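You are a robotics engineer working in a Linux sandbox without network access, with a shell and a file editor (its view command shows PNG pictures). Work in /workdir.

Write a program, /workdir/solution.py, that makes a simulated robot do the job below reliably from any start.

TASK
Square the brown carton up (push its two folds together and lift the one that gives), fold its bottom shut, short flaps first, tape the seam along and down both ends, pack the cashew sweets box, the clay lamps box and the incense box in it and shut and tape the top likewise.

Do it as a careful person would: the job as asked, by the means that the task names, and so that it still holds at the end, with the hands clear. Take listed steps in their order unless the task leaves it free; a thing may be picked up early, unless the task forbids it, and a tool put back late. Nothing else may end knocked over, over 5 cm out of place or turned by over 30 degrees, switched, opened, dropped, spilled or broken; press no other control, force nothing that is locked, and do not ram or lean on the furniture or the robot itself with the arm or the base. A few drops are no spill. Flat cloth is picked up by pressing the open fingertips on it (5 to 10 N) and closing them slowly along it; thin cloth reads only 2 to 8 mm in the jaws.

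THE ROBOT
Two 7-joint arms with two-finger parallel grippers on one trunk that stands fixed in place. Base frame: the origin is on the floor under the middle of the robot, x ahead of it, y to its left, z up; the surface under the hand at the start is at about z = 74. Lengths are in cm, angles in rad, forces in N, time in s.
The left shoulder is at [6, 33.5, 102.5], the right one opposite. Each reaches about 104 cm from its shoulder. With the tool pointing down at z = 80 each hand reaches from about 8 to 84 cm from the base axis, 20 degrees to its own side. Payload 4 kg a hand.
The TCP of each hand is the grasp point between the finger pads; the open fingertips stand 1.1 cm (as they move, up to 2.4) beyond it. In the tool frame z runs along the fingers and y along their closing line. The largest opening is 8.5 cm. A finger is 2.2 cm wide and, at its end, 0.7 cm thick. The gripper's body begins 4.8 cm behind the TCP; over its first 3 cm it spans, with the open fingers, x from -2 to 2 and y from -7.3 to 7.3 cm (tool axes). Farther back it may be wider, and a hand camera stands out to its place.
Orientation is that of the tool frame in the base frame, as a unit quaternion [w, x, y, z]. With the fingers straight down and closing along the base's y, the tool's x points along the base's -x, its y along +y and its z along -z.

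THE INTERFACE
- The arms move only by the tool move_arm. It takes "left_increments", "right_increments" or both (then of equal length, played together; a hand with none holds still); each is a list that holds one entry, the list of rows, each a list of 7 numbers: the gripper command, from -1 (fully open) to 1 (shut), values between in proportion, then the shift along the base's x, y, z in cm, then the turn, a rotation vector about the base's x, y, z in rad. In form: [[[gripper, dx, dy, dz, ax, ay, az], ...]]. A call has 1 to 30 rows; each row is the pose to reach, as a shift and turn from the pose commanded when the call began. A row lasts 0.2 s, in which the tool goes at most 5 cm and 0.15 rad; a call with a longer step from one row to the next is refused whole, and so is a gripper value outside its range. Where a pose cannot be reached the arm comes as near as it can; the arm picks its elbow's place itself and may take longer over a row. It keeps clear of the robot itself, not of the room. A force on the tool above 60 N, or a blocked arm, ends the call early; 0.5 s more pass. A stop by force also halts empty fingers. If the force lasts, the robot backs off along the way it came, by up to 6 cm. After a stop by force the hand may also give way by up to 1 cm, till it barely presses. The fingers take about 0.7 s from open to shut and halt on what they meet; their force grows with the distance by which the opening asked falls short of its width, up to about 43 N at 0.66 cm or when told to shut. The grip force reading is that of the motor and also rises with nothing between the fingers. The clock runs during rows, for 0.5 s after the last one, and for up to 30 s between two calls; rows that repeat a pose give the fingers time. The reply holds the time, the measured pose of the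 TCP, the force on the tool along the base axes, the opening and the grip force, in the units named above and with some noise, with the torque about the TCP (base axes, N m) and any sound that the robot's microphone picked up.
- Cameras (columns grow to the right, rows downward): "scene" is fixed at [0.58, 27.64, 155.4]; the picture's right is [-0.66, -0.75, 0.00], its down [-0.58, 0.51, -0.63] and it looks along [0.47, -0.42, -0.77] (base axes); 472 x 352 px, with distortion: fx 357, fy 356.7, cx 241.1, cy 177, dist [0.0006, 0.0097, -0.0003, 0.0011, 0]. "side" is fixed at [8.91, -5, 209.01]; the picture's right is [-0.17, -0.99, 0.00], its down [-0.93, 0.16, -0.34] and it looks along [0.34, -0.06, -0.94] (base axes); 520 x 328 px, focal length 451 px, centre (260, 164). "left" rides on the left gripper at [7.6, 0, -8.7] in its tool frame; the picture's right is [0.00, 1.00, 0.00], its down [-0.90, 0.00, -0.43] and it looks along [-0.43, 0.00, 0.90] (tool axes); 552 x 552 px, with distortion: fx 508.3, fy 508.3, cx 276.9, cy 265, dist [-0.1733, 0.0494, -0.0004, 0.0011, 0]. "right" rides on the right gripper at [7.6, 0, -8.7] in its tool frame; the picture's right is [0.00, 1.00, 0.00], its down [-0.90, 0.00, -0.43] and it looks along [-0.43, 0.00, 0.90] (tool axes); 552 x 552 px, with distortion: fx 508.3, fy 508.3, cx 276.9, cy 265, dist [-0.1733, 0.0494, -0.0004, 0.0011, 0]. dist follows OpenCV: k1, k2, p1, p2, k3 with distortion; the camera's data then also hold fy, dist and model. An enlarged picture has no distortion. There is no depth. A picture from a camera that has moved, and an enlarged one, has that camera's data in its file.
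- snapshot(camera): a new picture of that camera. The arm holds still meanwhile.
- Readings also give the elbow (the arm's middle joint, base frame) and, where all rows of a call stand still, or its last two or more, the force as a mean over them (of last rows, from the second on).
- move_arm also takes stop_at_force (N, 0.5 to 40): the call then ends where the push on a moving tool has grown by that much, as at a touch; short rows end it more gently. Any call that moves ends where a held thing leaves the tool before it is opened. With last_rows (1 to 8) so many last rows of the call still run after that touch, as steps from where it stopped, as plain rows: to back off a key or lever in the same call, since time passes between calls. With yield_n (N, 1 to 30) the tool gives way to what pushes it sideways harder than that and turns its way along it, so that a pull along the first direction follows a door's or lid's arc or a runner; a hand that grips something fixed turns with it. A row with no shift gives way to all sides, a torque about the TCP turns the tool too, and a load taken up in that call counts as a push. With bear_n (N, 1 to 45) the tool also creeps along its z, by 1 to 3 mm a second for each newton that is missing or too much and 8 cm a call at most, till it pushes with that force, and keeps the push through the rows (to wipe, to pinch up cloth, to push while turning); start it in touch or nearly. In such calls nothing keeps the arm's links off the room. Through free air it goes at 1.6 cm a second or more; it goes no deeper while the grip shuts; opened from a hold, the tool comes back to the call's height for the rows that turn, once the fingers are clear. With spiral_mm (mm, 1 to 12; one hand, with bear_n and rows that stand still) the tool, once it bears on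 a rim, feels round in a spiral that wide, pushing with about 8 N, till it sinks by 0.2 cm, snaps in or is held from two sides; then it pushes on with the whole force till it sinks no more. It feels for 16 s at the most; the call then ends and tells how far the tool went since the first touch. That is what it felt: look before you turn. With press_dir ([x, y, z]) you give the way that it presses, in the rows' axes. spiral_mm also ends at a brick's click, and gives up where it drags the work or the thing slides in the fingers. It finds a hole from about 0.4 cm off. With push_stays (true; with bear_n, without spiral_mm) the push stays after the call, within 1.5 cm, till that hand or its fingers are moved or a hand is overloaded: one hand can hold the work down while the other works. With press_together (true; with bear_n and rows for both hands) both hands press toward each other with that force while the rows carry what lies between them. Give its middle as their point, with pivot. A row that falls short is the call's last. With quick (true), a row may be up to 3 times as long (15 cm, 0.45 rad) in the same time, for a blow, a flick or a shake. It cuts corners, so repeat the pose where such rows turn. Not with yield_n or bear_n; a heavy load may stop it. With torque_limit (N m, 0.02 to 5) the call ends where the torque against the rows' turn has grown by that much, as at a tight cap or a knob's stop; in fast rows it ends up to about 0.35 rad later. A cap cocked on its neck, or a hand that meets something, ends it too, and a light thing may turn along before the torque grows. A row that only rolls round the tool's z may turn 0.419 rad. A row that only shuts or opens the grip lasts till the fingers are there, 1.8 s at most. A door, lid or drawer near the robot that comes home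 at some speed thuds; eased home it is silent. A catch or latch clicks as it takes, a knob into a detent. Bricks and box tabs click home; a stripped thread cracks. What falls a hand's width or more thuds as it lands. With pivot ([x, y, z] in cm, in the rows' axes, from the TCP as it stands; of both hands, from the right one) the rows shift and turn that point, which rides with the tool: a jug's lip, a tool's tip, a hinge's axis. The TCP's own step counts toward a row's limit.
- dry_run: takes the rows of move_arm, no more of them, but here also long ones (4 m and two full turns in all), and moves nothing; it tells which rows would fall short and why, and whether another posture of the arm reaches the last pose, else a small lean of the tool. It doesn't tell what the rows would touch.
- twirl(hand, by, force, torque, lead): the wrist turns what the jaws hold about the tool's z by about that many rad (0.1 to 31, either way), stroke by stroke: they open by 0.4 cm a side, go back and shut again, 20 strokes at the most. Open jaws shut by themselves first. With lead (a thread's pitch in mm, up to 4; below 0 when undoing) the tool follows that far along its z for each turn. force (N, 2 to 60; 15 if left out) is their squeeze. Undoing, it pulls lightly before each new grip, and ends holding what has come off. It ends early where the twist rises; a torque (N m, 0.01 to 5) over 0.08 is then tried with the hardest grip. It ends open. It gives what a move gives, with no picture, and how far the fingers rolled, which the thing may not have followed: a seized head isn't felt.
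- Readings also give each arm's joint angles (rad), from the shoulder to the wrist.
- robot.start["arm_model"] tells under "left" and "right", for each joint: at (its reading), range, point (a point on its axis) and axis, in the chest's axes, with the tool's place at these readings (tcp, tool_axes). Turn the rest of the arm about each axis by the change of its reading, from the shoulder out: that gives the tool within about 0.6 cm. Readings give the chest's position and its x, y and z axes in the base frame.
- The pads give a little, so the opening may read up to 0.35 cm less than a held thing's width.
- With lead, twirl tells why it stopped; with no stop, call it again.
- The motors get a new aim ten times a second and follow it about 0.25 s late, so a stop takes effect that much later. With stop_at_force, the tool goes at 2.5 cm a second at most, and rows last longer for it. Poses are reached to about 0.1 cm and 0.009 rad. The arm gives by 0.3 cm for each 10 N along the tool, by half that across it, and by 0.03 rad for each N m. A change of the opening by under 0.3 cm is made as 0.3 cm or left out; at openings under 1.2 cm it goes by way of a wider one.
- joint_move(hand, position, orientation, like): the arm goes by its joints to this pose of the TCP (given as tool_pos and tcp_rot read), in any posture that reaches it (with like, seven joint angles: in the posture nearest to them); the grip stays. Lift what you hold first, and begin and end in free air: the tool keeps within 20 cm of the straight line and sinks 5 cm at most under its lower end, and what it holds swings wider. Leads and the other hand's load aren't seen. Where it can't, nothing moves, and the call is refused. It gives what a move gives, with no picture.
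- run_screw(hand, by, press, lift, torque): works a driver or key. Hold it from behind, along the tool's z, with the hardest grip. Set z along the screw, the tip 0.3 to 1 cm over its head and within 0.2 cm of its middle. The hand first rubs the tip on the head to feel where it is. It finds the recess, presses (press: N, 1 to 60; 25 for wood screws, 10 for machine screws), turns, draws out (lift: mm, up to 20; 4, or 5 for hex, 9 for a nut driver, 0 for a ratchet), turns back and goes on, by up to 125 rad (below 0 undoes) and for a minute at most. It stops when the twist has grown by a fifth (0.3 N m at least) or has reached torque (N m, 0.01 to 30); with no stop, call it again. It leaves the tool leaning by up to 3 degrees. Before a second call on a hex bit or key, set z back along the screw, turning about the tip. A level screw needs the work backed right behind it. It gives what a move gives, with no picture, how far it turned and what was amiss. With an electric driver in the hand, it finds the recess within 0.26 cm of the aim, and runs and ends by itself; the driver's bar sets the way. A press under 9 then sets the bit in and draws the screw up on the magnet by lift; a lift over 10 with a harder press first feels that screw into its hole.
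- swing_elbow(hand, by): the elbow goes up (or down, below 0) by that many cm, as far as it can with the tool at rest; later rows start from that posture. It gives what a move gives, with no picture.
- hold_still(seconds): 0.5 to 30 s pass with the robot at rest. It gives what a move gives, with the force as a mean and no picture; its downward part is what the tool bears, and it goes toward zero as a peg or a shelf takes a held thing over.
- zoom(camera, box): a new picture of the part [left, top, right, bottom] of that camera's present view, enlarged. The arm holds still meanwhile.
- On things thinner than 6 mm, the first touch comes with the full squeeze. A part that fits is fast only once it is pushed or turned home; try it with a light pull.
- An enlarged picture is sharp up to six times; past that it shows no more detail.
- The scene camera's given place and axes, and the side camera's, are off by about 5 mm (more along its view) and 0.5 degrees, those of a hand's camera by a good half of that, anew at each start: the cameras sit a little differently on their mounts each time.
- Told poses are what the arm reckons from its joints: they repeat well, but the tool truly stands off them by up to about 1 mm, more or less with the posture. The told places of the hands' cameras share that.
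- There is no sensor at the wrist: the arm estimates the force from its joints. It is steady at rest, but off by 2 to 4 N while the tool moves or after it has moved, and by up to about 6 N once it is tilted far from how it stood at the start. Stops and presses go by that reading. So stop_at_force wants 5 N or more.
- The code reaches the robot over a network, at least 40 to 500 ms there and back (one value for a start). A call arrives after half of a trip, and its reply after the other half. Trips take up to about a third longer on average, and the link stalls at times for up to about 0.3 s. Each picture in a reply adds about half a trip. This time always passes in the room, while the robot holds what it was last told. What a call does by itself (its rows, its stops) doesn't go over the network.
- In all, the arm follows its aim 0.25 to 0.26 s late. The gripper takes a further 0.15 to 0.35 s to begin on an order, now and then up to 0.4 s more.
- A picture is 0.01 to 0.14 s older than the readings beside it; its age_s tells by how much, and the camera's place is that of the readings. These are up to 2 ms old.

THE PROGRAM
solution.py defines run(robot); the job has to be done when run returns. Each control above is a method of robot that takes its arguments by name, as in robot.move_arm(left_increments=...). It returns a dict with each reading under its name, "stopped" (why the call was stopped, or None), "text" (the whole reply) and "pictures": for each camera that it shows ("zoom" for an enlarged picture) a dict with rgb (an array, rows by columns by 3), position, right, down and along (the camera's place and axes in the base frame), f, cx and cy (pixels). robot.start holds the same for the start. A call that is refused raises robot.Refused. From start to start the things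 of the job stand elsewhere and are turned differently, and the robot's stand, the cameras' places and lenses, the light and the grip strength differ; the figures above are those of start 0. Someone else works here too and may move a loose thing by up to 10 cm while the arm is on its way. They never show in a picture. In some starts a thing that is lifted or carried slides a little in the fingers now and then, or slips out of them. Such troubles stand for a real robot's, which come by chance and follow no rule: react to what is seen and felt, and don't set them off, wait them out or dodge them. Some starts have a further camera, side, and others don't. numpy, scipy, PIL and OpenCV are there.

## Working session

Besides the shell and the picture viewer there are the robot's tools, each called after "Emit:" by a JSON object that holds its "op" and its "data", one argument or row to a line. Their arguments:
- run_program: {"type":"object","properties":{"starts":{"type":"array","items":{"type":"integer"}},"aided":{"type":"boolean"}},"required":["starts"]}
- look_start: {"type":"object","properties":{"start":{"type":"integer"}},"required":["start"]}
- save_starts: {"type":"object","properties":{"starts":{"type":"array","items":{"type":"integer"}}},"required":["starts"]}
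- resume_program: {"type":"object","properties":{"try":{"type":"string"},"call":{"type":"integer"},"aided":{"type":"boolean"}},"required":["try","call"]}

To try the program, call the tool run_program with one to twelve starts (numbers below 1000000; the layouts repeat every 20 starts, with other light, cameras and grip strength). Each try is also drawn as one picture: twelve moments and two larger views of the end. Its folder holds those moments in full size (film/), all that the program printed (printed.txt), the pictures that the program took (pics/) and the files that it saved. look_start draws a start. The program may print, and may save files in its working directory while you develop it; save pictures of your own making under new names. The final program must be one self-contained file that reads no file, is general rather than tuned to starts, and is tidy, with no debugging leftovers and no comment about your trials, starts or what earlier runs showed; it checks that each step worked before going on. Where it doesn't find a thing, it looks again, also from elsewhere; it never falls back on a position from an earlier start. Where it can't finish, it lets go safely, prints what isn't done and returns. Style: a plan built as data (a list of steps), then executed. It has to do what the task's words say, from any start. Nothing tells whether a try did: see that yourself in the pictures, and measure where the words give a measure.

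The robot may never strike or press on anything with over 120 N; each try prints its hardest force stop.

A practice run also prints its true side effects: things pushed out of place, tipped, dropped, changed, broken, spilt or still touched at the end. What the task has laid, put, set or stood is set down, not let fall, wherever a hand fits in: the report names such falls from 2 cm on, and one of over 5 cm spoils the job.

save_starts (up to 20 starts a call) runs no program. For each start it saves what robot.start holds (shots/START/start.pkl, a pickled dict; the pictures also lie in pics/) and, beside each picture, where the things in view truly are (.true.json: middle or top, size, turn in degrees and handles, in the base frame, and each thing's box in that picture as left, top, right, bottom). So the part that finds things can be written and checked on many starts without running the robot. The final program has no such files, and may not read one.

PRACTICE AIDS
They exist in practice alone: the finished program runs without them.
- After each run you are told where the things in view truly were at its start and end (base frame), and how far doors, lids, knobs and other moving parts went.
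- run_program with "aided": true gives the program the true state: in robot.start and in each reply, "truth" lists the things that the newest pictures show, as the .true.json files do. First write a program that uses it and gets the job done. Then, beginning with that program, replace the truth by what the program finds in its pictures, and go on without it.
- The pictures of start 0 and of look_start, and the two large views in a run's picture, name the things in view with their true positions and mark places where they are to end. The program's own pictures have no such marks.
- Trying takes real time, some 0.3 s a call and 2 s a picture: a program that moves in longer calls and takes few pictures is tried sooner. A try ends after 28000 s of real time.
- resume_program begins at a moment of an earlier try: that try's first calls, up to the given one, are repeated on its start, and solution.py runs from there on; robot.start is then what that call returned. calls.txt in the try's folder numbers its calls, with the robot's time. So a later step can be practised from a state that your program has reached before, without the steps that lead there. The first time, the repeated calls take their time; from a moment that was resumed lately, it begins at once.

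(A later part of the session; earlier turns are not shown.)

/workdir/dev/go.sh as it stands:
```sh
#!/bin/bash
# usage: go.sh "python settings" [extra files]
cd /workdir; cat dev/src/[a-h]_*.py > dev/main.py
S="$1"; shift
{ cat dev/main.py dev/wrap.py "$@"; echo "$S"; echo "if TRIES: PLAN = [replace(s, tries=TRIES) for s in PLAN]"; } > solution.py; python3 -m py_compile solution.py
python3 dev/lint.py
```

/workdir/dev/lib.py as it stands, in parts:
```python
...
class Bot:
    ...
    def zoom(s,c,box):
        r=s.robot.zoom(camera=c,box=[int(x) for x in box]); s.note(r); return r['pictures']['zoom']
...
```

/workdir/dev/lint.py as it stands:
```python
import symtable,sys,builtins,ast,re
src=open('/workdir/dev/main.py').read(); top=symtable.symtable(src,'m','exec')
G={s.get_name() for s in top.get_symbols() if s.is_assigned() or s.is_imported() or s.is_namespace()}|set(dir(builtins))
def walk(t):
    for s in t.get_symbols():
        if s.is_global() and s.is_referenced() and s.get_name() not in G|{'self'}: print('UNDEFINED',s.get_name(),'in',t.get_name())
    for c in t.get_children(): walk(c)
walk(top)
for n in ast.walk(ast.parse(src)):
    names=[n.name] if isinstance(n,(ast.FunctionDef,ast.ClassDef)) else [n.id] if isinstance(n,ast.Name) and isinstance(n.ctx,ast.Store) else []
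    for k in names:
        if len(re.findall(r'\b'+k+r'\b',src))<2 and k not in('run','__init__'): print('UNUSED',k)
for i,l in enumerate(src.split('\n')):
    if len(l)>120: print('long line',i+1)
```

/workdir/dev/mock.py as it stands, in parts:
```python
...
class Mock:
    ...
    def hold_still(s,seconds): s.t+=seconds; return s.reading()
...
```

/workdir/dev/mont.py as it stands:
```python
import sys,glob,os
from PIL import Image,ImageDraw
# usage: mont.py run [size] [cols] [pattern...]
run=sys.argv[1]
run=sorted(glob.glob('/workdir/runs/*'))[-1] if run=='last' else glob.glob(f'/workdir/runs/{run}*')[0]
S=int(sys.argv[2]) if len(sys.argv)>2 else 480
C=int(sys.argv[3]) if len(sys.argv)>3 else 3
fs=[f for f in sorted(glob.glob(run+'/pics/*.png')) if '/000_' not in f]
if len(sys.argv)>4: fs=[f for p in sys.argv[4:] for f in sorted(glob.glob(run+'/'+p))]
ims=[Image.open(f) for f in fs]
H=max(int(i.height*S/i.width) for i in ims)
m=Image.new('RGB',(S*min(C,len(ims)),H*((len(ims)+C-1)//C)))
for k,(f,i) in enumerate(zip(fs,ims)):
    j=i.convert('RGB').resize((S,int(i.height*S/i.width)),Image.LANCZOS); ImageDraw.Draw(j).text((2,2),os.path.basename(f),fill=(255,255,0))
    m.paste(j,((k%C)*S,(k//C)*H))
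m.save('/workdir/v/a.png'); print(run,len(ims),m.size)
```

View /workdir/v/a.png

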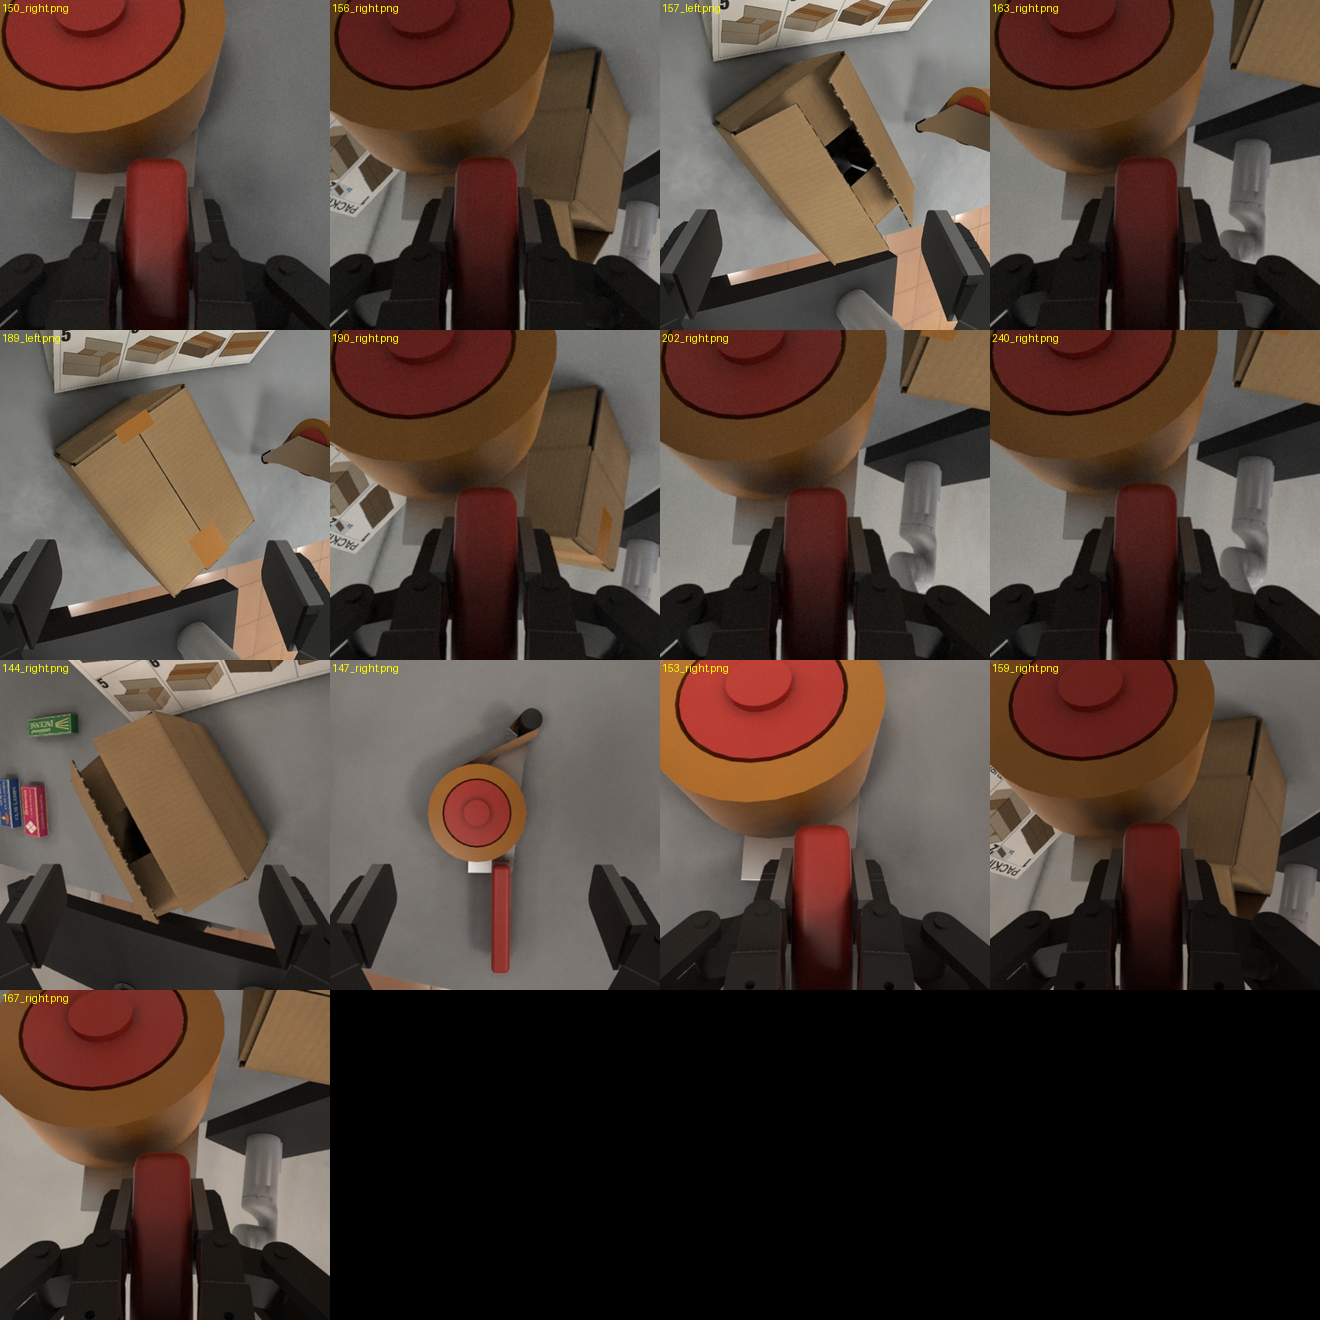

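```bash
cd /workdir; dev/go.sh "LAST=8; FILM=(8,); TRIES=1"
```

```text
(no output)
```

Emit:
{"op": "run_program", "data": {
  "starts": [101],
  "aided": true
}}

```text
start 101: the program ran to its end; ended at 308 s after 182 calls; force stops 0; side effects: gift tape gun is still touched; picture: runs/066_start101/film.png
truly, at the start (base frame, cm): brown carton middle [40.1, -16.2, 74.2], turned -65.0 degrees; cashew sweets box middle [32.2, 14.6, 75.7], turned -78.0 degrees; brown carton inside top [36.0, -18.1, 82.8], turned -65.0 degrees; clay lamps box middle [43.4, 11.9, 75.9], turned -61.0 degrees; incense box middle [56.7, 13.3, 75.2], turned -124.0 degrees; brown carton back top flap middle [55.7, -27.8, 75.2], turned to 0.0 degrees (shut 90.0, open 0.0); brown carton back wall middle [47.2, -31.7, 75.2], turned to 178.0 degrees (shut 90.0, open 0.0); carton leaflet middle [75.9, -23.0, 87.3], turned -78.0 degrees; brown carton back bottom flap middle [38.6, -35.6, 75.2], turned to 0.0 degrees (shut 90.0, open 0.0); brown carton front top flap middle [48.6, -12.3, 74.2], turned to 0.0 degrees (shut 90.0, open 0.0); brown carton left top flap middle [46.8, -9.3, 74.9], turned to 0.0 degrees (shut 90.0, open 0.0); brown carton left wall middle [38.6, -13.1, 74.9], turned to 2.0 degrees (shut 90.0, open 0.0); red tape gun middle [43.9, -55.6, 76.9], turned 10.0 degrees; brown carton front bottom flap middle [31.6, -20.2, 74.2], turned to 0.0 degrees (shut 90.0, open 0.0); brown carton left bottom flap middle [30.5, -16.8, 74.9], turned to 0.0 degrees (shut 90.0, open 0.0)
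truly, at the end (base frame, cm): brown carton middle [42.1, -10.7, 87.6], turned -145.0 degrees; cashew sweets box middle [42.7, 26.5, 75.7], turned 0.0 degrees; brown carton inside top [47.0, -17.9, 92.1], turned -145.0 degrees; clay lamps box middle [44.3, 37.0, 75.9], turned 0.0 degrees; incense box middle [63.6, 18.8, 75.2], turned 90.0 degrees; red tape gun middle [51.3, -49.2, 94.3], turned -1.0 degrees; brown carton back wall middle [51.9, -25.1, 87.6], turned to 90.3 degrees (shut 90.0, open 0.0); brown carton left bottom flap middle [53.5, -13.4, 92.3], turned to 90.0 degrees (shut 90.0, open 0.0); brown carton front bottom flap middle [44.6, -14.3, 92.7], turned to 90.2 degrees (shut 90.0, open 0.0); brown carton back bottom flap middle [49.5, -21.5, 92.7], turned to 90.2 degrees (shut 90.0, open 0.0); brown carton right bottom flap middle [40.5, -22.4, 92.3], turned to 90.0 degrees (shut 90.0, open 0.0); brown carton right wall middle [37.0, -24.8, 87.6], turned to 89.7 degrees (shut 90.0, open 0.0); brown carton left wall middle [57.1, -11.0, 87.6], turned to 89.7 degrees (shut 90.0, open 0.0); brown carton back top flap middle [51.9, -25.0, 78.3], turned to 1.1 degrees (shut 90.0, open 0.0); brown carton right top flap middle [37.0, -24.8, 78.7], turned to -0.0 degrees (shut 90.0, open 0.0); brown carton left top flap middle [57.1, -11.0, 78.7], turned to 0.0 degrees (shut 90.0, open 0.0)
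truly, parts that move: brown carton back top flap turns from 90 (shut) to 0 (open) degrees: 0 at the start, -0.1 to 2.7 on the way, 1.1 at the end; brown carton back wall turns from 90 (shut) to 0 (open) degrees: 178 at the start, 45.4 to 178 on the way, 90.3 at the end; brown carton back bottom flap turns from 90 (shut) to 0 (open) degrees: 0 at the start, -1.5 to 90.3 on the way, 90.2 at the end; brown carton front top flap turns from 90 (shut) to 0 (open) degrees: 0 at the start, -0.7 to 2.1 on the way, 1.1 at the end; brown carton left top flap turns from 90 (shut) to 0 (open) degrees: 0 at the start, 0 to 0 on the way, 0 at the end; brown carton left wall turns from 90 (shut) to 0 (open) degrees: 2 at the start, 2 to 134.6 on the way, 89.7 at the end; brown carton front bottom flap turns from 90 (shut) to 0 (open) degrees: 0 at the start, -3.6 to 90.3 on the way, 90.2 at the end; brown carton left bottom flap turns from 90 (shut) to 0 (open) degrees: 0 at the start, 0 to 94.6 on the way, 90 at the end
done to step 8, call 182, 308.2 s
```

```bash
cd /workdir; grep -n "fit fingers" runs/066_start101/log.txt; sed -n '/^== 7/,$p' runs/066_start101/log.txt | cut -c1-230; echo; echo ======; sed -n '/^== 7/,/^== 9/p' runs/063_start41/log.txt | grep -E "held gun|roll|HELD" | cut -c1-200
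```

```text
4:      fit fingers (0.2,-0.1,-0.1) 0.70
17:      fit fingers (0.3,0.0,0.2) 0.69
== 7 take the tape gun for the bottom
115 216s travel:562 R(44.0,-56.5,100.8)F(-0,-0,1)w8.5 | bbf=48.6 btf=1.1 fbf=50.3 lbf=87.2 lw=90 rbf=87.4 C(42.1,-10.7,87.6)-145,90
116 pic right
      fit tape gun (44.0,-55.6,10.2) 0.95
   seen find_gun True (44.0,-55.6,10.2)0,0 err(0.06,0.03,0.2)
117 217s raise_elbow:543 R(44.0,-56.5,100.8)F(-0,-0,1)w8.5 | bbf=48.6 btf=1.1 fbf=50.3 lbf=87.2 lw=90 rbf=87.4 C(42.1,-10.7,87.6)-145,90 e(13,-38,144)
118 219s grasp_gun:1525 R(39.4,-58.1,89.2)F(-0,3,2)w5.5 | bbf=48.6 btf=1.1 fbf=50.3 lbf=87.2 lw=90 rbf=87.4 C(42.1,-10.7,87.6)-145,90
119 220s close_on_handle:1459 R(39.3,-58.0,82.6)F(-0,2,1)w5.5 | bbf=48.6 btf=1.1 fbf=50.3 lbf=87.2 lw=90 rbf=87.4 C(42.1,-10.7,87.6)-145,90 ?rq(-1.3,0.7,-0.2,2.3,-1.6,0.6,2.9)e(11,-59,135)
120 223s close_on_handle:1460 R(39.4,-58.1,77.2)F(-1,1,1)w5.5 | bbf=48.6 btf=1.1 fbf=50.3 lbf=87.2 lw=90 rbf=87.4 C(42.1,-10.7,87.6)-145,90 ?rq(-0.8,0.9,0.5,2.3,-1.8,1.1,3.1)e(27,-58,129)
121 225s close_on_handle:1462 R(39.4,-58.1,77.2)F(-1,1,1)w2.2 | bbf=48.6 btf=1.1 fbf=50.3 lbf=87.2 lw=90 rbf=87.4 C(42.1,-10.7,87.6)-145,90 ?rq(-0.8,0.9,0.5,2.3,-1.8,1.1,3.1)e(27,-58,129)
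122 pic right
      fit tape gun (0.2,-0.0,0.1,2.2) 1.00
   seen held gun True (-4.8,-1.7,3.3) 42.8
   HELD rtg (3.2,-1.7,3.7) 2
123 226s grasp_gun:1530 R(39.4,-58.0,79.2)F(-2,1,-4)w2.2 | bbf=48.6 btf=1.1 fbf=50.3 lbf=87.2 lw=90 rbf=87.4 C(42.1,-10.7,87.6)-145,90 ?rq(-0.8,0.8,0.5,2.3,-1.7,1.1,3.0)e(26,-56,131)
124 228s grasp_gun:1531 R(41.8,-57.6,90.6)F(-1,3,-4)w2.2 | bbf=48.6 btf=1.1 fbf=50.3 lbf=87.2 lw=90 rbf=87.4 C(42.1,-10.7,87.6)-145,90
125 230s raise_elbow:543 R(41.8,-57.6,90.6)F(-0,0,-4)w2.2 | bbf=48.6 btf=1.1 fbf=50.3 lbf=87.2 lw=90 rbf=87.4 C(42.1,-10.7,87.6)-145,90 e(22,-39,141)
126 233s travel:562 R(48.3,-49.4,98.6)F(1,-1,-4)w2.2 | bbf=48.6 btf=1.1 fbf=50.3 lbf=87.2 lw=90 rbf=87.4 C(42.1,-10.7,87.6)-145,90
127 pic right
      fit tape gun (-0.0,-0.1,-0.0,-2.4) 1.00
   seen held gun True (-4.8,-1.7,3.3) 45.3
   done 7 at call 127
== 8 tape the bottom seam
128 pic left
      fit carton (47.1,-18.1,-55.6,0.5,88.0,88.0,49.0,47.6) 0.98
   seen find_carton True (47.1,-18.1,-55.6) skew 0.5 folds (88,88,49,48)
129 236s tape_seam:1606 L(42.4,-21.1,100.1)F(1,-0,2)w8.5 | bbf=48.6 btf=1.1 fbf=50.3 lbf=87.2 lw=90 rbf=87.4 C(42.1,-10.7,87.6)-145,90
131 238s press_down:1310 L(42.6,-20.9,94.3)F(2,0,11)w8.7 | bbf=90 fbf=89.7 lbf=89.7 lw=89.6 rbf=89.7 C(42.1,-10.7,87.6)-145,90
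133 239s press_down:1315 L(42.6,-20.9,94.2)F(1,1,18)w8.7 | bbf=90.3 btf=1.2 fbf=90.3 lbf=90 lw=89.6 rbf=90 C(42.1,-10.7,87.6)-145,90
135 240s press_down:1315 L(42.6,-20.9,94.2)F(1,1,22)w8.7 | bbf=90.3 btf=1.7 fbf=90.3 lbf=90 lw=89.6 rbf=90 C(42.2,-10.8,87.6)-145,90
137 244s tape_seam:1609 L(42.7,-21.0,94.2)F(2,1,23)w8.7 R(60.6,-9.3,107.4)F(2,-0,-2)w2.2 | bbf=90.3 btf=2 fbf=90.3 lbf=90 lw=89.6 rbf=90 C(42.2,-10.8,87.6)-145,90
139 pic right
      fit tape gun (0.0,-0.1,-0.0,0.2) 1.00
   seen held gun True (-4.8,-1.7,3.3) 45.1
140 246s roll:1599 L(42.7,-21.0,94.2)F(1,1,23)w8.7 R(58.0,-11.1,107.5)F(5,0,-2)w2.2 | bbf=90.3 btf=2.1 fbf=90.3 lbf=90 lw=89.6 rbf=90 C(42.2,-10.8,87.6)-145,90 ! heard: rip
142 252s roll:1599 L(42.7,-21.0,94.2)F(2,0,22)w8.7 R(56.1,-12.3,113.4)F(4,1,7)w2.2 | bbf=90.3 btf=2.1 fbf=90.3 lbf=90 lw=89.7 rbf=90 C(42.2,-10.8,87.6)-145,90 ! heard: rip, rip, rip
144 257s roll:1599 L(42.7,-21.0,94.2)F(2,0,22)w8.7 R(50.1,-16.4,113.4)F(3,-1,7)w2.2 | bbf=90.3 btf=2.1 fbf=90.3 lbf=90 lw=89.7 rbf=90 C(42.2,-10.8,87.6)-145,90 ! heard: rip, rip, rip, rip
146 258s tape_seam:1618 L(42.4,-20.7,94.9)F(-1,0,1)w8.5 R(50.1,-16.4,113.4)F(1,-1,8)w2.2 | bbf=90.3 fbf=90.3 ftf=1.4 lbf=90 lw=89.7 rbf=90 C(42.1,-10.7,87.6)-145,90
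148 261s tape_seam:1619 L(37.6,-14.8,98.2)F(0,-0,1)w6.5 R(50.2,-16.4,113.4)F(2,-2,7)w2.2 | bbf=90.3 fbf=90.3 ftf=1.3 lbf=90 lw=89.7 rbf=90 C(42.1,-10.7,87.6)-145,90
150 263s raise_elbow:543 L(37.7,-14.8,98.3)F(-0,0,2)w6.5 R(50.2,-16.4,113.4)F(2,-2,8)w2.2 | bbf=90.3 fbf=90.3 ftf=1.3 lbf=90 lw=89.7 rbf=90 C(42.1,-10.7,87.6)-145,90 e(20,25,141)
151 264s tape_seam:1619 L(38.1,-12.8,98.2)F(-1,1,-0)w6.5 R(50.2,-16.4,113.4)F(1,-0,7)w2.2 | bbf=90.3 fbf=90.3 ftf=1.3 lbf=90 lw=89.7 rbf=90 C(42.1,-10.7,87.6)-145,90
153 267s raise_elbow:543 L(38.1,-12.8,98.2)F(-1,1,1)w6.5 R(50.2,-16.4,113.4)F(1,0,7)w2.2 | bbf=90.3 fbf=90.3 ftf=1.3 lbf=90 lw=89.7 rbf=90 C(42.1,-10.7,87.6)-145,90 e(21,27,141)
154 268s tape_seam:1619 L(43.4,-11.6,96.2)F(0,-0,1)w6.5 R(50.2,-16.4,113.4)F(0,0,8)w2.2 | bbf=90.3 fbf=90.3 ftf=1.3 lbf=90 lw=89.7 rbf=90 C(42.1,-10.7,87.6)-145,90
156 269s press_down:1310 L(43.5,-11.7,94.8)F(-1,2,15)w6.7 R(50.2,-16.4,113.4)F(1,-2,6)w2.2 | bbf=90.3 fbf=90.3 lbf=90 lw=89.7 rbf=90 C(42.2,-10.8,87.6)-145,90
158 270s press_down:1315 L(43.5,-11.8,94.8)F(-2,2,23)w6.8 R(50.2,-16.5,113.4)F(1,-2,6)w2.2 | bbf=90.3 fbf=90.3 lbf=90 lw=89.7 rbf=90 C(42.2,-10.8,87.6)-145,90
160 277s roll:1599 L(43.5,-11.9,94.8)F(-2,1,23)w6.8 R(41.5,-22.4,112.5)F(2,-1,3)w2.2 | bbf=90.3 fbf=90.3 lbf=90 lw=89.7 rbf=90 C(42.2,-10.9,87.6)-145,90 ! heard: rip, rip
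162 284s roll:1599 L(43.5,-11.9,94.8)F(-1,1,23)w6.8 R(33.1,-28.1,110.0)F(2,-2,4)w2.2 | bbf=90.3 fbf=90.3 lbf=90 lw=89.7 rbf=90 C(42.2,-10.9,87.6)-145,90 ! heard: rip, rip, rip
164 289s roll:1599 L(43.5,-11.9,94.8)F(-1,1,22)w6.8 R(26.4,-32.8,108.1)F(1,-2,0)w2.2 | bbf=90.3 fbf=90.3 lbf=90 lw=89.7 rbf=90 C(42.3,-10.9,87.6)-145,90 ! heard: rip, rip
166 294s roll:1599 L(43.5,-11.9,94.8)F(-2,2,23)w6.8 R(26.1,-32.9,105.7)F(-1,-2,-3)w2.3 | bbf=90.3 fbf=90.3 lbf=90 lw=89.7 rbf=90 C(42.3,-10.9,87.6)-145,90 ! heard: rip
   HELD rtg (3.7,-1.2,3.5) 93
168 297s roll:1599 L(43.5,-11.9,94.8)F(-1,1,23)w6.8 R(26.8,-32.5,102.4)F(-2,-2,-1)w2.5 | bbf=90.2 fbf=90.3 lbf=90 lw=89.7 rbf=90 C(42.3,-10.9,87.6)-145,90 ! heard: rip
170 299s roll:1599 L(43.5,-11.9,94.8)F(-1,1,22)w6.8 R(27.9,-31.6,104.5)F(-0,-2,-4)w2.4 | bbf=90.2 fbf=90.3 lbf=90 lw=89.7 rbf=90 C(42.3,-10.9,87.6)-145,90 ! heard: snap
   HELD rtg (3.5,-1.7,3.7) 90
172 301s roll:1599 L(43.5,-11.9,94.8)F(-1,1,23)w6.8 R(25.2,-33.4,109.4)F(1,-1,-3)w2.2 | bbf=90.2 fbf=90.3 lbf=90 lw=89.7 rbf=90 C(42.3,-10.9,87.6)-145,90
174 302s tape_seam:1633 L(43.4,-11.6,95.9)F(-1,0,0)w6.4 | bbf=90.2 fbf=90.2 ftf=1.1 lbf=90 lw=89.7 rbf=90 C(42.1,-10.7,87.6)-145,90 ! stopped in row 4 (left hand): the held thing left the tool
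176 303s tape_seam:1633 L(43.3,-11.7,96.0)F(-0,-0,0)w6.4 | bbf=90.2 fbf=90.2 ftf=1.1 lbf=90 lw=89.7 rbf=90 C(42.1,-10.7,87.6)-145,90
178 305s tape_seam:1634 L(43.4,-11.7,106.3)F(-1,1,0)w6.4 R(48.4,-49.4,98.6)F(0,-2,-3)w2.2 | bbf=90.2 fbf=90.2 ftf=1.1 lbf=90 lw=89.7 rbf=90 C(42.1,-10.7,87.6)-145,90
180 308s travel:562 L(50.8,-2.7,117.8)F(0,-1,1)w8.5 | bbf=90.2 btf=1.1 fbf=90.2 lbf=90 lw=89.7 rbf=90 C(42.1,-10.7,87.6)-145,90
182 pic left
      fit carton (47.1,-18.1,-55.5,0.9,88.0,81.3,83.8,83.1) 0.97
   seen find_carton True (47.1,-18.1,-55.5) skew 0.9 folds (88,81,84,83)
   seen tape [0.52 0.49 0.48 0.49 0.57 0.6  0.65 0.69 0.71 0.77 0.72 0.77]
   done 8 at call 182

======
   seen held gun True (-4.8,-1.7,3.3) 43.2
   HELD rtg (3.4,-1.8,3.8) 1
   seen held gun True (-4.9,-1.7,3.3) 45.0
   seen held gun True (-4.9,-1.7,3.3) 45.1
134 301s roll:1599 L(42.9,-20.9,94.2)F(-0,1,23)w8.7 R(58.2,-11.2,107.5)F(3,3,-3)w2.2 | bbf=90.3 btf=1.3 fbf=90.3 lbf=90 lw=89.7 rbf=90 C(42.4,-10.6,87.6)-147,90 ! heard: rip
135 307s roll:1599 L(42.8,-20.9,94.2)F(0,1,22)w8.7 R(56.0,-12.6,113.5)F(2,1,6)w2.2 | bbf=90.3 btf=1.4 fbf=90.3 lbf=90 lw=89.8 rbf=90 C(42.4,-10.7,87.6)-147,90 ! heard: rip, rip, rip
136 312s roll:1599 L(42.8,-20.9,94.2)F(0,1,22)w8.7 R(50.3,-16.4,113.5)F(0,2,6)w2.2 | bbf=90.3 btf=1.4 fbf=90.3 lbf=90 lw=89.8 rbf=90 C(42.4,-10.7,87.6)-147,90 ! heard: rip, rip, rip, rip
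147 338s roll:1599 L(43.8,-11.6,94.8)F(0,-0,25)w6.7 R(41.6,-22.3,112.5)F(0,-0,5)w2.2 | bbf=90.2 btf=1.9 fbf=90.2 lbf=90 lw=89.8 rbf=90 C(42.5,-10.7,87.6)-147,90 ! heard: rip, rip
148 345s roll:1599 L(43.8,-11.7,94.8)F(-0,0,25)w6.7 R(33.0,-28.0,110.0)F(-1,1,5)w2.2 | bbf=90.3 btf=1.9 fbf=90.3 lbf=90 lw=89.8 rbf=90 C(42.5,-10.7,87.6)-147,90 ! heard: rip, rip, rip
149 351s roll:1599 L(43.8,-11.7,94.8)F(0,-0,25)w6.7 R(26.1,-32.4,108.0)F(-1,-1,2)w2.2 | bbf=90.3 btf=2.1 fbf=90.3 ftf=-1.2 lbf=90 lw=89.8 rbf=90 C(42.5,-10.7,87.6)-147,90 ! heard: rip, rip
150 355s roll:1599 L(43.8,-11.7,94.8)F(0,0,25)w6.7 R(25.8,-32.7,105.7)F(-8,-6,-2)w2.2 | bbf=90.2 btf=2 fbf=90.3 ftf=-1.2 lbf=90 lw=89.8 rbf=90 C(42.5,-10.7,87.6)-147,90 ! heard: rip
151 359s roll:1599 L(44.0,-11.6,94.8)F(1,1,25)w6.7 R(26.2,-32.5,102.4)F(-9,-8,0)w2.2 | bbf=90.2 btf=1.6 fbf=90.3 lbf=90 lw=89.8 rbf=90 C(42.7,-10.6,87.6)-147,90 ! heard: rip
152 361s roll:1599 L(44.0,-11.6,94.8)F(1,1,25)w6.7 R(27.5,-31.5,104.5)F(-3,-3,-4)w2.2 | bbf=90.2 btf=1.6 fbf=90.3 lbf=90 lw=89.8 rbf=90 C(42.7,-10.6,87.6)-147,90
153 362s roll:1599 L(43.9,-11.6,94.8)F(1,1,25)w6.7 R(28.4,-30.9,105.2)F(-5,-4,-4)w2.2 | bbf=90.2 btf=1.5 fbf=90.3 lbf=90 lw=89.8 rbf=90 C(42.7,-10.6,87.6)-147,90 ! heard: snap
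154 365s roll:1599 L(43.9,-11.6,94.8)F(1,1,25)w6.7 R(24.8,-33.3,109.4)F(-2,-1,-2)w2.2 | bbf=90.2 btf=1.5 fbf=90.2 lbf=90 lw=89.8 rbf=90 C(42.7,-10.6,87.6)-147,90
```

```bash
cd /workdir; sed -n 112,200p runs/065_start101/calls.txt | tr '\n' ';'; cat dev/src/c_arms.py
```

```text
112 213.6 s move_arm;113 213.7 s snapshot;114 213.8 s snapshot;115 216.7 s move_arm;116 216.7 s snapshot;117 217.7 s swing_elbow;118 220.2 s move_arm;119 221.5 s move_arm;120 224.3 s move_arm;121 225.8 s move_arm;122 225.8 s snapshot;123 227.2 s move_arm;124 229.2 s move_arm;125 231.1 s swing_elbow;126 234.5 s move_arm;127 234.6 s snapshot;128 234.8 s snapshot;129 237.1 s move_arm;130 239.6 s move_arm;131 240.6 s move_arm;132 241.5 s move_arm;133 244.7 s move_arm;134 244.7 s snapshot;135 246.4 s move_arm;136 251.7 s move_arm;137 256.9 s move_arm;138 258.2 s move_arm;139 261.0 s move_arm;140 263.7 s swing_elbow;141 265.1 s move_arm;142 266.3 s move_arm;143 267.9 s swing_elbow;144 269.3 s move_arm;145 275.9 s move_arm;146 282.4 s move_arm;147 288.0 s move_arm;148 291.9 s move_arm;149 295.5 s move_arm;150 296.9 s move_arm;151 298.2 s move_arm;152 299.5 s move_arm;153 300.2 s move_arm;154 302.4 s move_arm;155 305.3 s move_arm;156 305.3 s snapshot;157 305.5 s snapshot;158 305.6 s snapshot;159 305.8 s snapshot;160 306.0 s snapshot;161 308.2 s move_arm;162 309.4 s swing_elbow;163 311.8 s move_arm;164 313.2 s move_arm;165 314.1 s move_arm;166 314.9 s move_arm;167 318.8 s move_arm;168 318.8 s snapshot;169 320.5 s move_arm;170 326.0 s move_arm;171 331.2 s move_arm;172 332.5 s move_arm;173 335.3 s move_arm;174 337.3 s swing_elbow;175 338.6 s move_arm;176 340.7 s swing_elbow;177 341.9 s move_arm;178 343.4 s move_arm;179 344.1 s move_arm;180 350.7 s move_arm;181 357.2 s move_arm;182 362.6 s move_arm;183 366.4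 s move_arm;184 370.1 s move_arm;185 371.3 s move_arm;186 372.8 s move_arm;187 374.1 s move_arm;188 374.9 s move_arm;189 376.8 s move_arm;190 379.6 s move_arm;191 379.6 s snapshot;192 379.8 s snapshot;193 379.9 s snapshot;194 380.1 s snapshot;195 380.3 s snapshot;196 382.6 s move_arm;197 383.8 s swing_elbow;198 386.1 s move_arm;199 387.2 s move_arm;200 388.0 s move_arm;# ---------------------------------------------------------------- moving

FAST, STEADY, SLOW, CREEP = 23.0, 11.0, 4.0, 1.6    # cm a second
ROW_TIME, ROW_TURN, MOST_ROWS = 0.2, 0.14, 30
SIDE_STIFFNESS, DOWN_STIFFNESS = 15.0, 22.0         # N for each cm that a hand is held back
EASY_JOINTS = (0.0, 0.5, 0.0, 1.4, 0.0, 1.3, 0.0)
LEFT_SHOULDER = vec(6, 33.5, 102.5)
UPPER_ARM, FOREARM, HAND_LENGTH = 42.1, 31.4, 31.0
CLEAR_HEIGHT = 30.0
TOUCHED = "as much as was asked"


def to_wrist(hand, aim):
    return aim.at - HAND_LENGTH * aim.axes[:, 2] - LEFT_SHOULDER * (1, SIDES[hand], 1)


def overreach(hand, aim):
    """By how many cm a wrist is too near its shoulder or too far, or tens of degrees too bent or twisted."""
    line = to_wrist(hand, aim)
    distance = np.linalg.norm(line)
    dip = angle_of((distance ** 2 + FOREARM ** 2 - UPPER_ARM ** 2) / (2 * distance * FOREARM))
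    bend = angle_of(rot(unit(np.cross(Z, line)), dip) @ unit(line) @ aim.axes[:, 2])
    twist = angle_of(unit(line[:2]) @ unit(aim.axes[:2, 0]))
    return max(26.5 - distance, distance - 70, (bend - 95) / 10, (twist - 160) / 10)


class Chain:
    """An arm's joints, to foresee where its elbow goes."""

    def __init__(self, model, chest):
        self.zero, self.axes = vec(*model["at"]), np.array(model["axis"])
        self.points = np.array([*model["point"], model["tcp"]]) + chest
        self.tool_axes = np.transpose(model["tool_axes"])

    def posture(self, joints):
        """The places of the joints and the TCP, the joints' axes and the tool's."""
        turn, points, axes = np.eye(3), [self.points[0]], []
        turns = Rotation.from_rotvec((joints - self.zero)[:, None] * self.axes).as_matrix()
        for own, axis, link in zip(turns, self.axes, np.diff(self.points, axis=0)):
            turn = turn @ own
            points.append(points[-1] + turn @ link)
            axes.append(turn @ axis)
        return np.array(points), np.array(axes), turn @ self.tool_axes

    def reaching(self, joints, aim):
        """The nearest joint angles that put the tool at a nearby aim."""
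        for _ in range(2):
            points, axes, tool = self.posture(joints)
            slopes = np.hstack([np.cross(axes, points[7] - points[:7]) / 30, axes])
            error = np.r_[(aim.at - points[7]) / 30, turn_between(tool, aim.axes)]
            joints = joints + slopes @ np.linalg.solve(slopes.T @ slopes + 1e-4 * np.eye(6), error)
        return joints

    def elbow_astray(self, joints):
        """By how many degrees the elbow has swung too far from straight up; on the right it has more room."""
        shoulder, elbow, wrist = self.posture(joints)[0][[1, 3, 5]]
        side = unit(np.cross(Z, wrist - shoulder))
        swing = angle_of(side @ unit(np.cross(elbow - shoulder, wrist - shoulder)))
        return swing - np.interp(elbow[1], [-50, -35], [65, 26])


def is_wound(joints):
    return joints[5] < 0 or max(abs(joints[[0, 2, 4]])) > 2.0 or abs(joints[6]) > 3.0


class Arms:
    """Both arms, driven by absolute aims, with their elbows kept up and so off the room's walls."""

    def __init__(self, robot):
        self.robot, self.reading = robot, robot.start
        self.chains = {hand: Chain(robot.start["arm_model"][hand], robot.start["chest position"]) for hand in SIDES}
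        self.aims = {hand: self.pose(hand).opened(OPEN) for hand in SIDES}
        self.holding = dict.fromkeys(SIDES)
        self.sounds = []

    def joints(self, hand):
        return vec(*self.reading[hand + "_joint angles"])

    def pose(self, hand):
        axes = Rotation.from_quat(np.roll(self.reading[hand + "_tcp_rot"], -1)).as_matrix()
        return Aim(vec(*self.reading[hand + "_tool_pos"]), axes, self.reading[hand + "_width"])

    def force(self, hand):
        return vec(*self.reading[hand + "_contact_force"])

    def squeeze(self, leftward):
        """How hard the two hands press toward each other."""
        return (self.force("left") - self.force("right")) @ leftward / 2

    def is_at(self, hand, aim):
        return np.linalg.norm(aim.at - self.aims[hand].at) < 2.5 and not is_wound(self.joints(hand))

    def wait(self, seconds):
        self._note(self.robot.hold_still(seconds=seconds))

    def raise_elbow(self, hand):
        self._note(self.robot.swing_elbow(hand=hand, by=30))

    def move(self, speed=FAST, **ways):
        """Take the named hands through their lists of aims, together."""
        count = max(map(len, ways.values()))
        stages = [{hand: way[min(k, len(way) - 1)] for hand, way in ways.items()} for k in range(count)]
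        while stages:
            rows = self._rows(stages, speed)
            count = min(self._rows_with_elbow_up(hand, rows[:MOST_ROWS]) for hand in ways)
            stages = rows[self._play(rows[:count]):]

    def travel(self, **aims):
        """Go near these aims through free air; an arm whose wrist would end flipped or wound up goes by its joints."""
        if all(self.is_at(hand, aim) for hand, aim in aims.items()):
            return
        for hand, aim in aims.items():
            *_, joints = self._foreseen(hand, self._rows([{hand: aim}], FAST))
            if is_wound(joints):
                self._unwind(hand, aim.raised(CLEAR_HEIGHT))
        self.move(**{hand: [aim] for hand, aim in aims.items()})

    def move_both(self, speed, way):
        """The same, with each hand's aims given as a function of its side."""
        self.move(speed, **{hand: way(side) for hand, side in SIDES.items()})

    def shift(self, speed, **shifts):
        self.move(speed, **{hand: [self.aims[hand].shifted(by)] for hand, by in shifts.items()})

    def grip(self, hand, opening):
        self._play([{hand: self.aims[hand].opened(opening)}])

    def touch(self, force=7.0, **shifts):
        """Shift the named hands till one of them meets something; tells whether one did."""
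        goals = {hand: self.aims[hand].shifted(by) for hand, by in shifts.items()}
        length = max(np.linalg.norm(by) for by in shifts.values())
        self._play(self._rows([goals], max(2.5, length / 5)), stop_at_force=force)
        if TOUCHED not in (self.reading["stopped"] or ""):
            return False
        self.aims.update({hand: self.pose(hand).opened(goal.opening) for hand, goal in goals.items()})
        return True

    def _unwind(self, hand, aim):
        self.move(**{hand: [self.aims[hand].raised(CLEAR_HEIGHT)]})
        orientation = np.roll(Rotation.from_matrix(aim.axes).as_quat(), 1)
        try:
            self._note(self.robot.joint_move(hand=hand, position=aim.at.tolist(), orientation=orientation.tolist(),
                                             like=list(EASY_JOINTS)))
            self.aims[hand] = self.pose(hand).opened(self.aims[hand].opening)
        except self.robot.Refused:
            if self.joints(hand)[5] < 0:
                self._unflip(hand)

    def _unflip(self, hand):
        """Swing a wrist that is bent backward through its straight position, high above the table."""
        aim = self.aims[hand]
        self.move(**{hand: [aim.raised(2 * CLEAR_HEIGHT + HAND_LENGTH * aim.axes[2, 2])]})
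        for goal in (-0.2, 0.5):
            *inner, bend, roll = self.joints(hand)
            postures = [self.chains[hand].posture(vec(*inner, step, roll)) for step in sweep(bend, goal, 0.13)]
            self.move(**{hand: [Aim(points[7], axes, aim.opening) for points, _, axes in postures]})

    def _rows(self, stages, speed):
        rows, last = [], self.aims
        for stage in stages:
            legs = {hand: (aim.at - last[hand].at, turn_between(last[hand].axes, aim.axes))
                    for hand, aim in stage.items()}
            count = max(max(np.linalg.norm(shift) / (speed * ROW_TIME), np.linalg.norm(turn) / ROW_TURN, 1)
                        for shift, turn in legs.values())
            for part in sweep(0, 1, 1.001 / count):
                rows.append({hand: Aim(last[hand].at + part * shift,
                                       Rotation.from_rotvec(part * turn).as_matrix() @ last[hand].axes,
                                       stage[hand].opening) for hand, (shift, turn) in legs.items()})
            last = stage
        return rows

    def _rows_with_elbow_up(self, hand, rows):
        """Raise an elbow that has swung out; gives how many of the rows it then stays up for."""
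        chain = self.chains[hand]
        if chain.elbow_astray(self.joints(hand)) > -8:
            self.raise_elbow(hand)
        limit = max(0, chain.elbow_astray(self.joints(hand)) + 8)
        for count, joints in enumerate(self._foreseen(hand, rows)):
            if count > 1 and chain.elbow_astray(joints) > limit:
                return count
        return len(rows)

    def _foreseen(self, hand, rows):
        joints = self.joints(hand)
        for row in rows:
            joints = self.chains[hand].reaching(joints, row[hand])
            yield joints

    def _play(self, rows, **options):
        """Run rows as one call; gives how many of them are done."""
        for hand in rows[0]:
            start = self.aims[hand]
            options[hand + "_increments"] = [[
                [float(value) for value in (np.clip(1 - 2 * aim.opening / OPEN, -1, 1), *(aim.at - start.at),
                                            *turn_between(start.axes, aim.axes))]
                for aim in (row[hand] for row in rows)]]
        self._note(self.robot.move_arm(**options))
        self.aims.update(rows[-1])
        stop, text = self.reading["stopped"] or "", self.reading["text"]
        for hand, aim in self.aims.items():
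            if "now the measured one" in text or f"{hand} hand out of reach" in text:
                self.aims[hand] = self.pose(hand).opened(aim.opening)
        lost = re.search(r"row (\d+) \((\w+) hand\): the held thing left", text)
        if lost and self.holding[lost[2]]:
            thing, self.holding[lost[2]] = self.holding[lost[2]], None
            raise Trouble(f"the {thing} slipped out of the fingers")
        if lost:
            return int(lost[1]) - 1
        if stop and TOUCHED not in stop:
            raise Trouble(stop)
        for hand, aim in rows[-1].items():
            if np.linalg.norm(self.aims[hand].at - aim.at) > 2.0 and not stop:
                raise Trouble(f"the {hand} hand cannot reach")
        return len(rows)

    def _note(self, reading):
        self.reading = reading
        for line in re.findall(r"heard: (.*)", reading["text"]):
            self.sounds += re.findall(r"\w+", line)
```

```bash
cd /workdir; cat > dev/p_peek.py <<'EOF'
import numpy as np
def run(robot):
    r = robot.start
    print('\n'.join(l for l in r['text'].split('\n') if not l.startswith('chest')))
    r = robot.hold_still(seconds=0.5)
    print('still', r['right_tool_pos'], r['right_contact_force'], r['right_moment'], r['left_contact_force'])
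    r = robot.snapshot(camera='scene')
    for t in r.get('truth', []):
        if t['name'] in ('red tape gun', 'brown carton', 'brown carton inside'): print({k: v for k, v in t.items() if 'box' not in k})
    robot.zoom(camera='scene', box=[130, 0, 340, 160])
    robot.snapshot(camera='side')
    robot.snapshot(camera='left')
    robot.snapshot(camera='right')
EOF
cp dev/p_peek.py solution.py
```

```text
(no output)
```

Emit:
{"op": "resume_program", "data": {
  "try": "065_start101",
  "call": 137,
  "aided": true
}}

```text
start 101: the program ran to its end; ended at 258 s after 6 calls; force stops 0; side effects: gift carton back bottom is still touched; gift carton front bottom is still touched; gift tape gun is still touched; picture: runs/067_start101/film.png
truly, at the start (base frame, cm): brown carton middle [40.1, -16.2, 74.2], turned -65.0 degrees; cashew sweets box middle [32.2, 14.6, 75.7], turned -78.0 degrees; brown carton inside top [36.0, -18.1, 82.8], turned -65.0 degrees; clay lamps box middle [43.4, 11.9, 75.9], turned -61.0 degrees; incense box middle [56.7, 13.3, 75.2], turned -124.0 degrees; brown carton back top flap middle [55.7, -27.8, 75.2], turned to 0.0 degrees (shut 90.0, open 0.0); brown carton back wall middle [47.2, -31.7, 75.2], turned to 178.0 degrees (shut 90.0, open 0.0); carton leaflet middle [75.9, -23.0, 87.3], turned -78.0 degrees; brown carton back bottom flap middle [38.6, -35.6, 75.2], turned to 0.0 degrees (shut 90.0, open 0.0); brown carton front top flap middle [48.6, -12.3, 74.2], turned to 0.0 degrees (shut 90.0, open 0.0); brown carton left top flap middle [46.8, -9.3, 74.9], turned to 0.0 degrees (shut 90.0, open 0.0); brown carton left wall middle [38.6, -13.1, 74.9], turned to 2.0 degrees (shut 90.0, open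 0.0); red tape gun middle [43.9, -55.6, 76.9], turned 10.0 degrees; brown carton front bottom flap middle [31.6, -20.2, 74.2], turned to 0.0 degrees (shut 90.0, open 0.0); brown carton left bottom flap middle [30.5, -16.8, 74.9], turned to 0.0 degrees (shut 90.0, open 0.0)
truly, at the end (base frame, cm): brown carton middle [42.3, -10.8, 87.6], turned -146.0 degrees; cashew sweets box middle [42.6, 26.5, 75.7], turned 0.0 degrees; brown carton inside top [47.1, -18.0, 92.1], turned -146.0 degrees; clay lamps box middle [44.1, 37.0, 75.9], turned 0.0 degrees; incense box middle [63.7, 18.8, 75.2], turned 90.0 degrees; brown carton right bottom flap middle [40.6, -22.5, 92.3], turned to 90.0 degrees (shut 90.0, open 0.0); brown carton back bottom flap middle [49.5, -21.7, 92.7], turned to 90.3 degrees (shut 90.0, open 0.0); brown carton front bottom flap middle [44.7, -14.4, 92.7], turned to 90.3 degrees (shut 90.0, open 0.0); red tape gun middle [52.9, -14.2, 109.1], turned 24.0 degrees; brown carton right wall middle [37.0, -24.9, 87.6], turned to 89.7 degrees (shut 90.0, open 0.0); brown carton back wall middle [51.9, -25.3, 87.6], turned to 90.3 degrees (shut 90.0, open 0.0); brown carton left bottom flap middle [53.6, -13.7, 92.3], turned to 90.0 degrees (shut 90.0, open 0.0); brown carton right top flap middle [37.0, -24.8, 78.6], turned to -0.0 degrees (shut 90.0, open 0.0); brown carton left wall middle [57.2, -11.3, 87.6], turned to 89.7 degrees (shut 90.0, open 0.0); brown carton front top flap middle [42.3, -10.8, 78.3], turned to -0.8 degrees (shut 90.0, open 0.0); brown carton left top flap middle [57.2, -11.3, 78.7], turned to 0.0 degrees (shut 90.0, open 0.0)
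truly, parts that move: brown carton back top flap turns from 90 (shut) to 0 (open) degrees: 0 at the start, 0 to 2.5 on the way, 1 at the end; brown carton back wall turns from 90 (shut) to 0 (open) degrees: 178 at the start, 45.6 to 178 on the way, 90.3 at the end; brown carton back bottom flap turns from 90 (shut) to 0 (open) degrees: 0 at the start, -1.4 to 90.3 on the way, 90.3 at the end; brown carton front top flap turns from 90 (shut) to 0 (open) degrees: 0 at the start, -0.8 to 2 on the way, -0.8 at the end; brown carton left top flap turns from 90 (shut) to 0 (open) degrees: 0 at the start, 0 to 0 on the way, 0 at the end; brown carton left wall turns from 90 (shut) to 0 (open) degrees: 2 at the start, 2 to 134.4 on the way, 89.7 at the end; brown carton front bottom flap turns from 90 (shut) to 0 (open) degrees: 0 at the start, -3.6 to 90.3 on the way, 90.3 at the end; brown carton left bottom flap turns from 90 (shut) to 0 (open) degrees: 0 at the start, 0 to 94.7 on the way, 90 at the end
clock: 256.9
left_tool_pos: [42.7, -21.07, 94.19]
left_tcp_rot: [0.046, 0.955, -0.132, 0.261]
left_contact_force: [1.3, 1.4, 22.0]
left_moment: [0.07, 0.17, -0.01]
left_width: 8.67
left_grip_force: 1.8
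left_joint angles: [1.176, 0.667, 0.04, 1.393, 0.529, 0.778, -1.199]
left_elbow: [16.51, 9.2, 135.49]
right_tool_pos: [50.11, -16.27, 113.33]
right_tcp_rot: [-0.267, 0.828, -0.393, -0.296]
right_contact_force: [4.3, -1.0, 15.2]
right_moment: [0.69, -0.39, 0.18]
right_width: 2.72
right_grip_force: 19.2
right_joint angles: [-0.047, 0.545, 0.065, 1.157, -0.761, 1.834, -0.834]
right_elbow: [27.8, -34.6, 138.5]
right joints allow a turn about the tool's z of: [2.269, -5.236]
still [50.11, -16.27, 113.33] [4.3, -1.0, 15.3] [0.69, -0.39, 0.18] [1.3, 1.4, 22.1]
{'name': 'brown carton', 'centre': [42.3, -10.8, 87.6], 'size': [24.0, 10.1, 0.4], 'yaw': -146.0, 'tilt': 90, 'foot_top_z': [82.6, 92.7]}
{'name': 'brown carton inside', 'top': [47.1, -18.0, 92.1], 'size': [22.8, 15.8], 'yaw': -146.0}
{'name': 'red tape gun', 'centre': [52.9, -14.2, 109.1], 'size': [30.7, 12.5, 5.8], 'yaw': 24.0, 'tilt': 83, 'foot_top_z': [92.3, 125.9], 'handles': [[48.6, -16.7, 117.2]]}
```

```bash
cd /workdir; python3 dev/mont.py last 440 3
```

```text
/workdir/runs/067_start101 5 (1320, 880)
```

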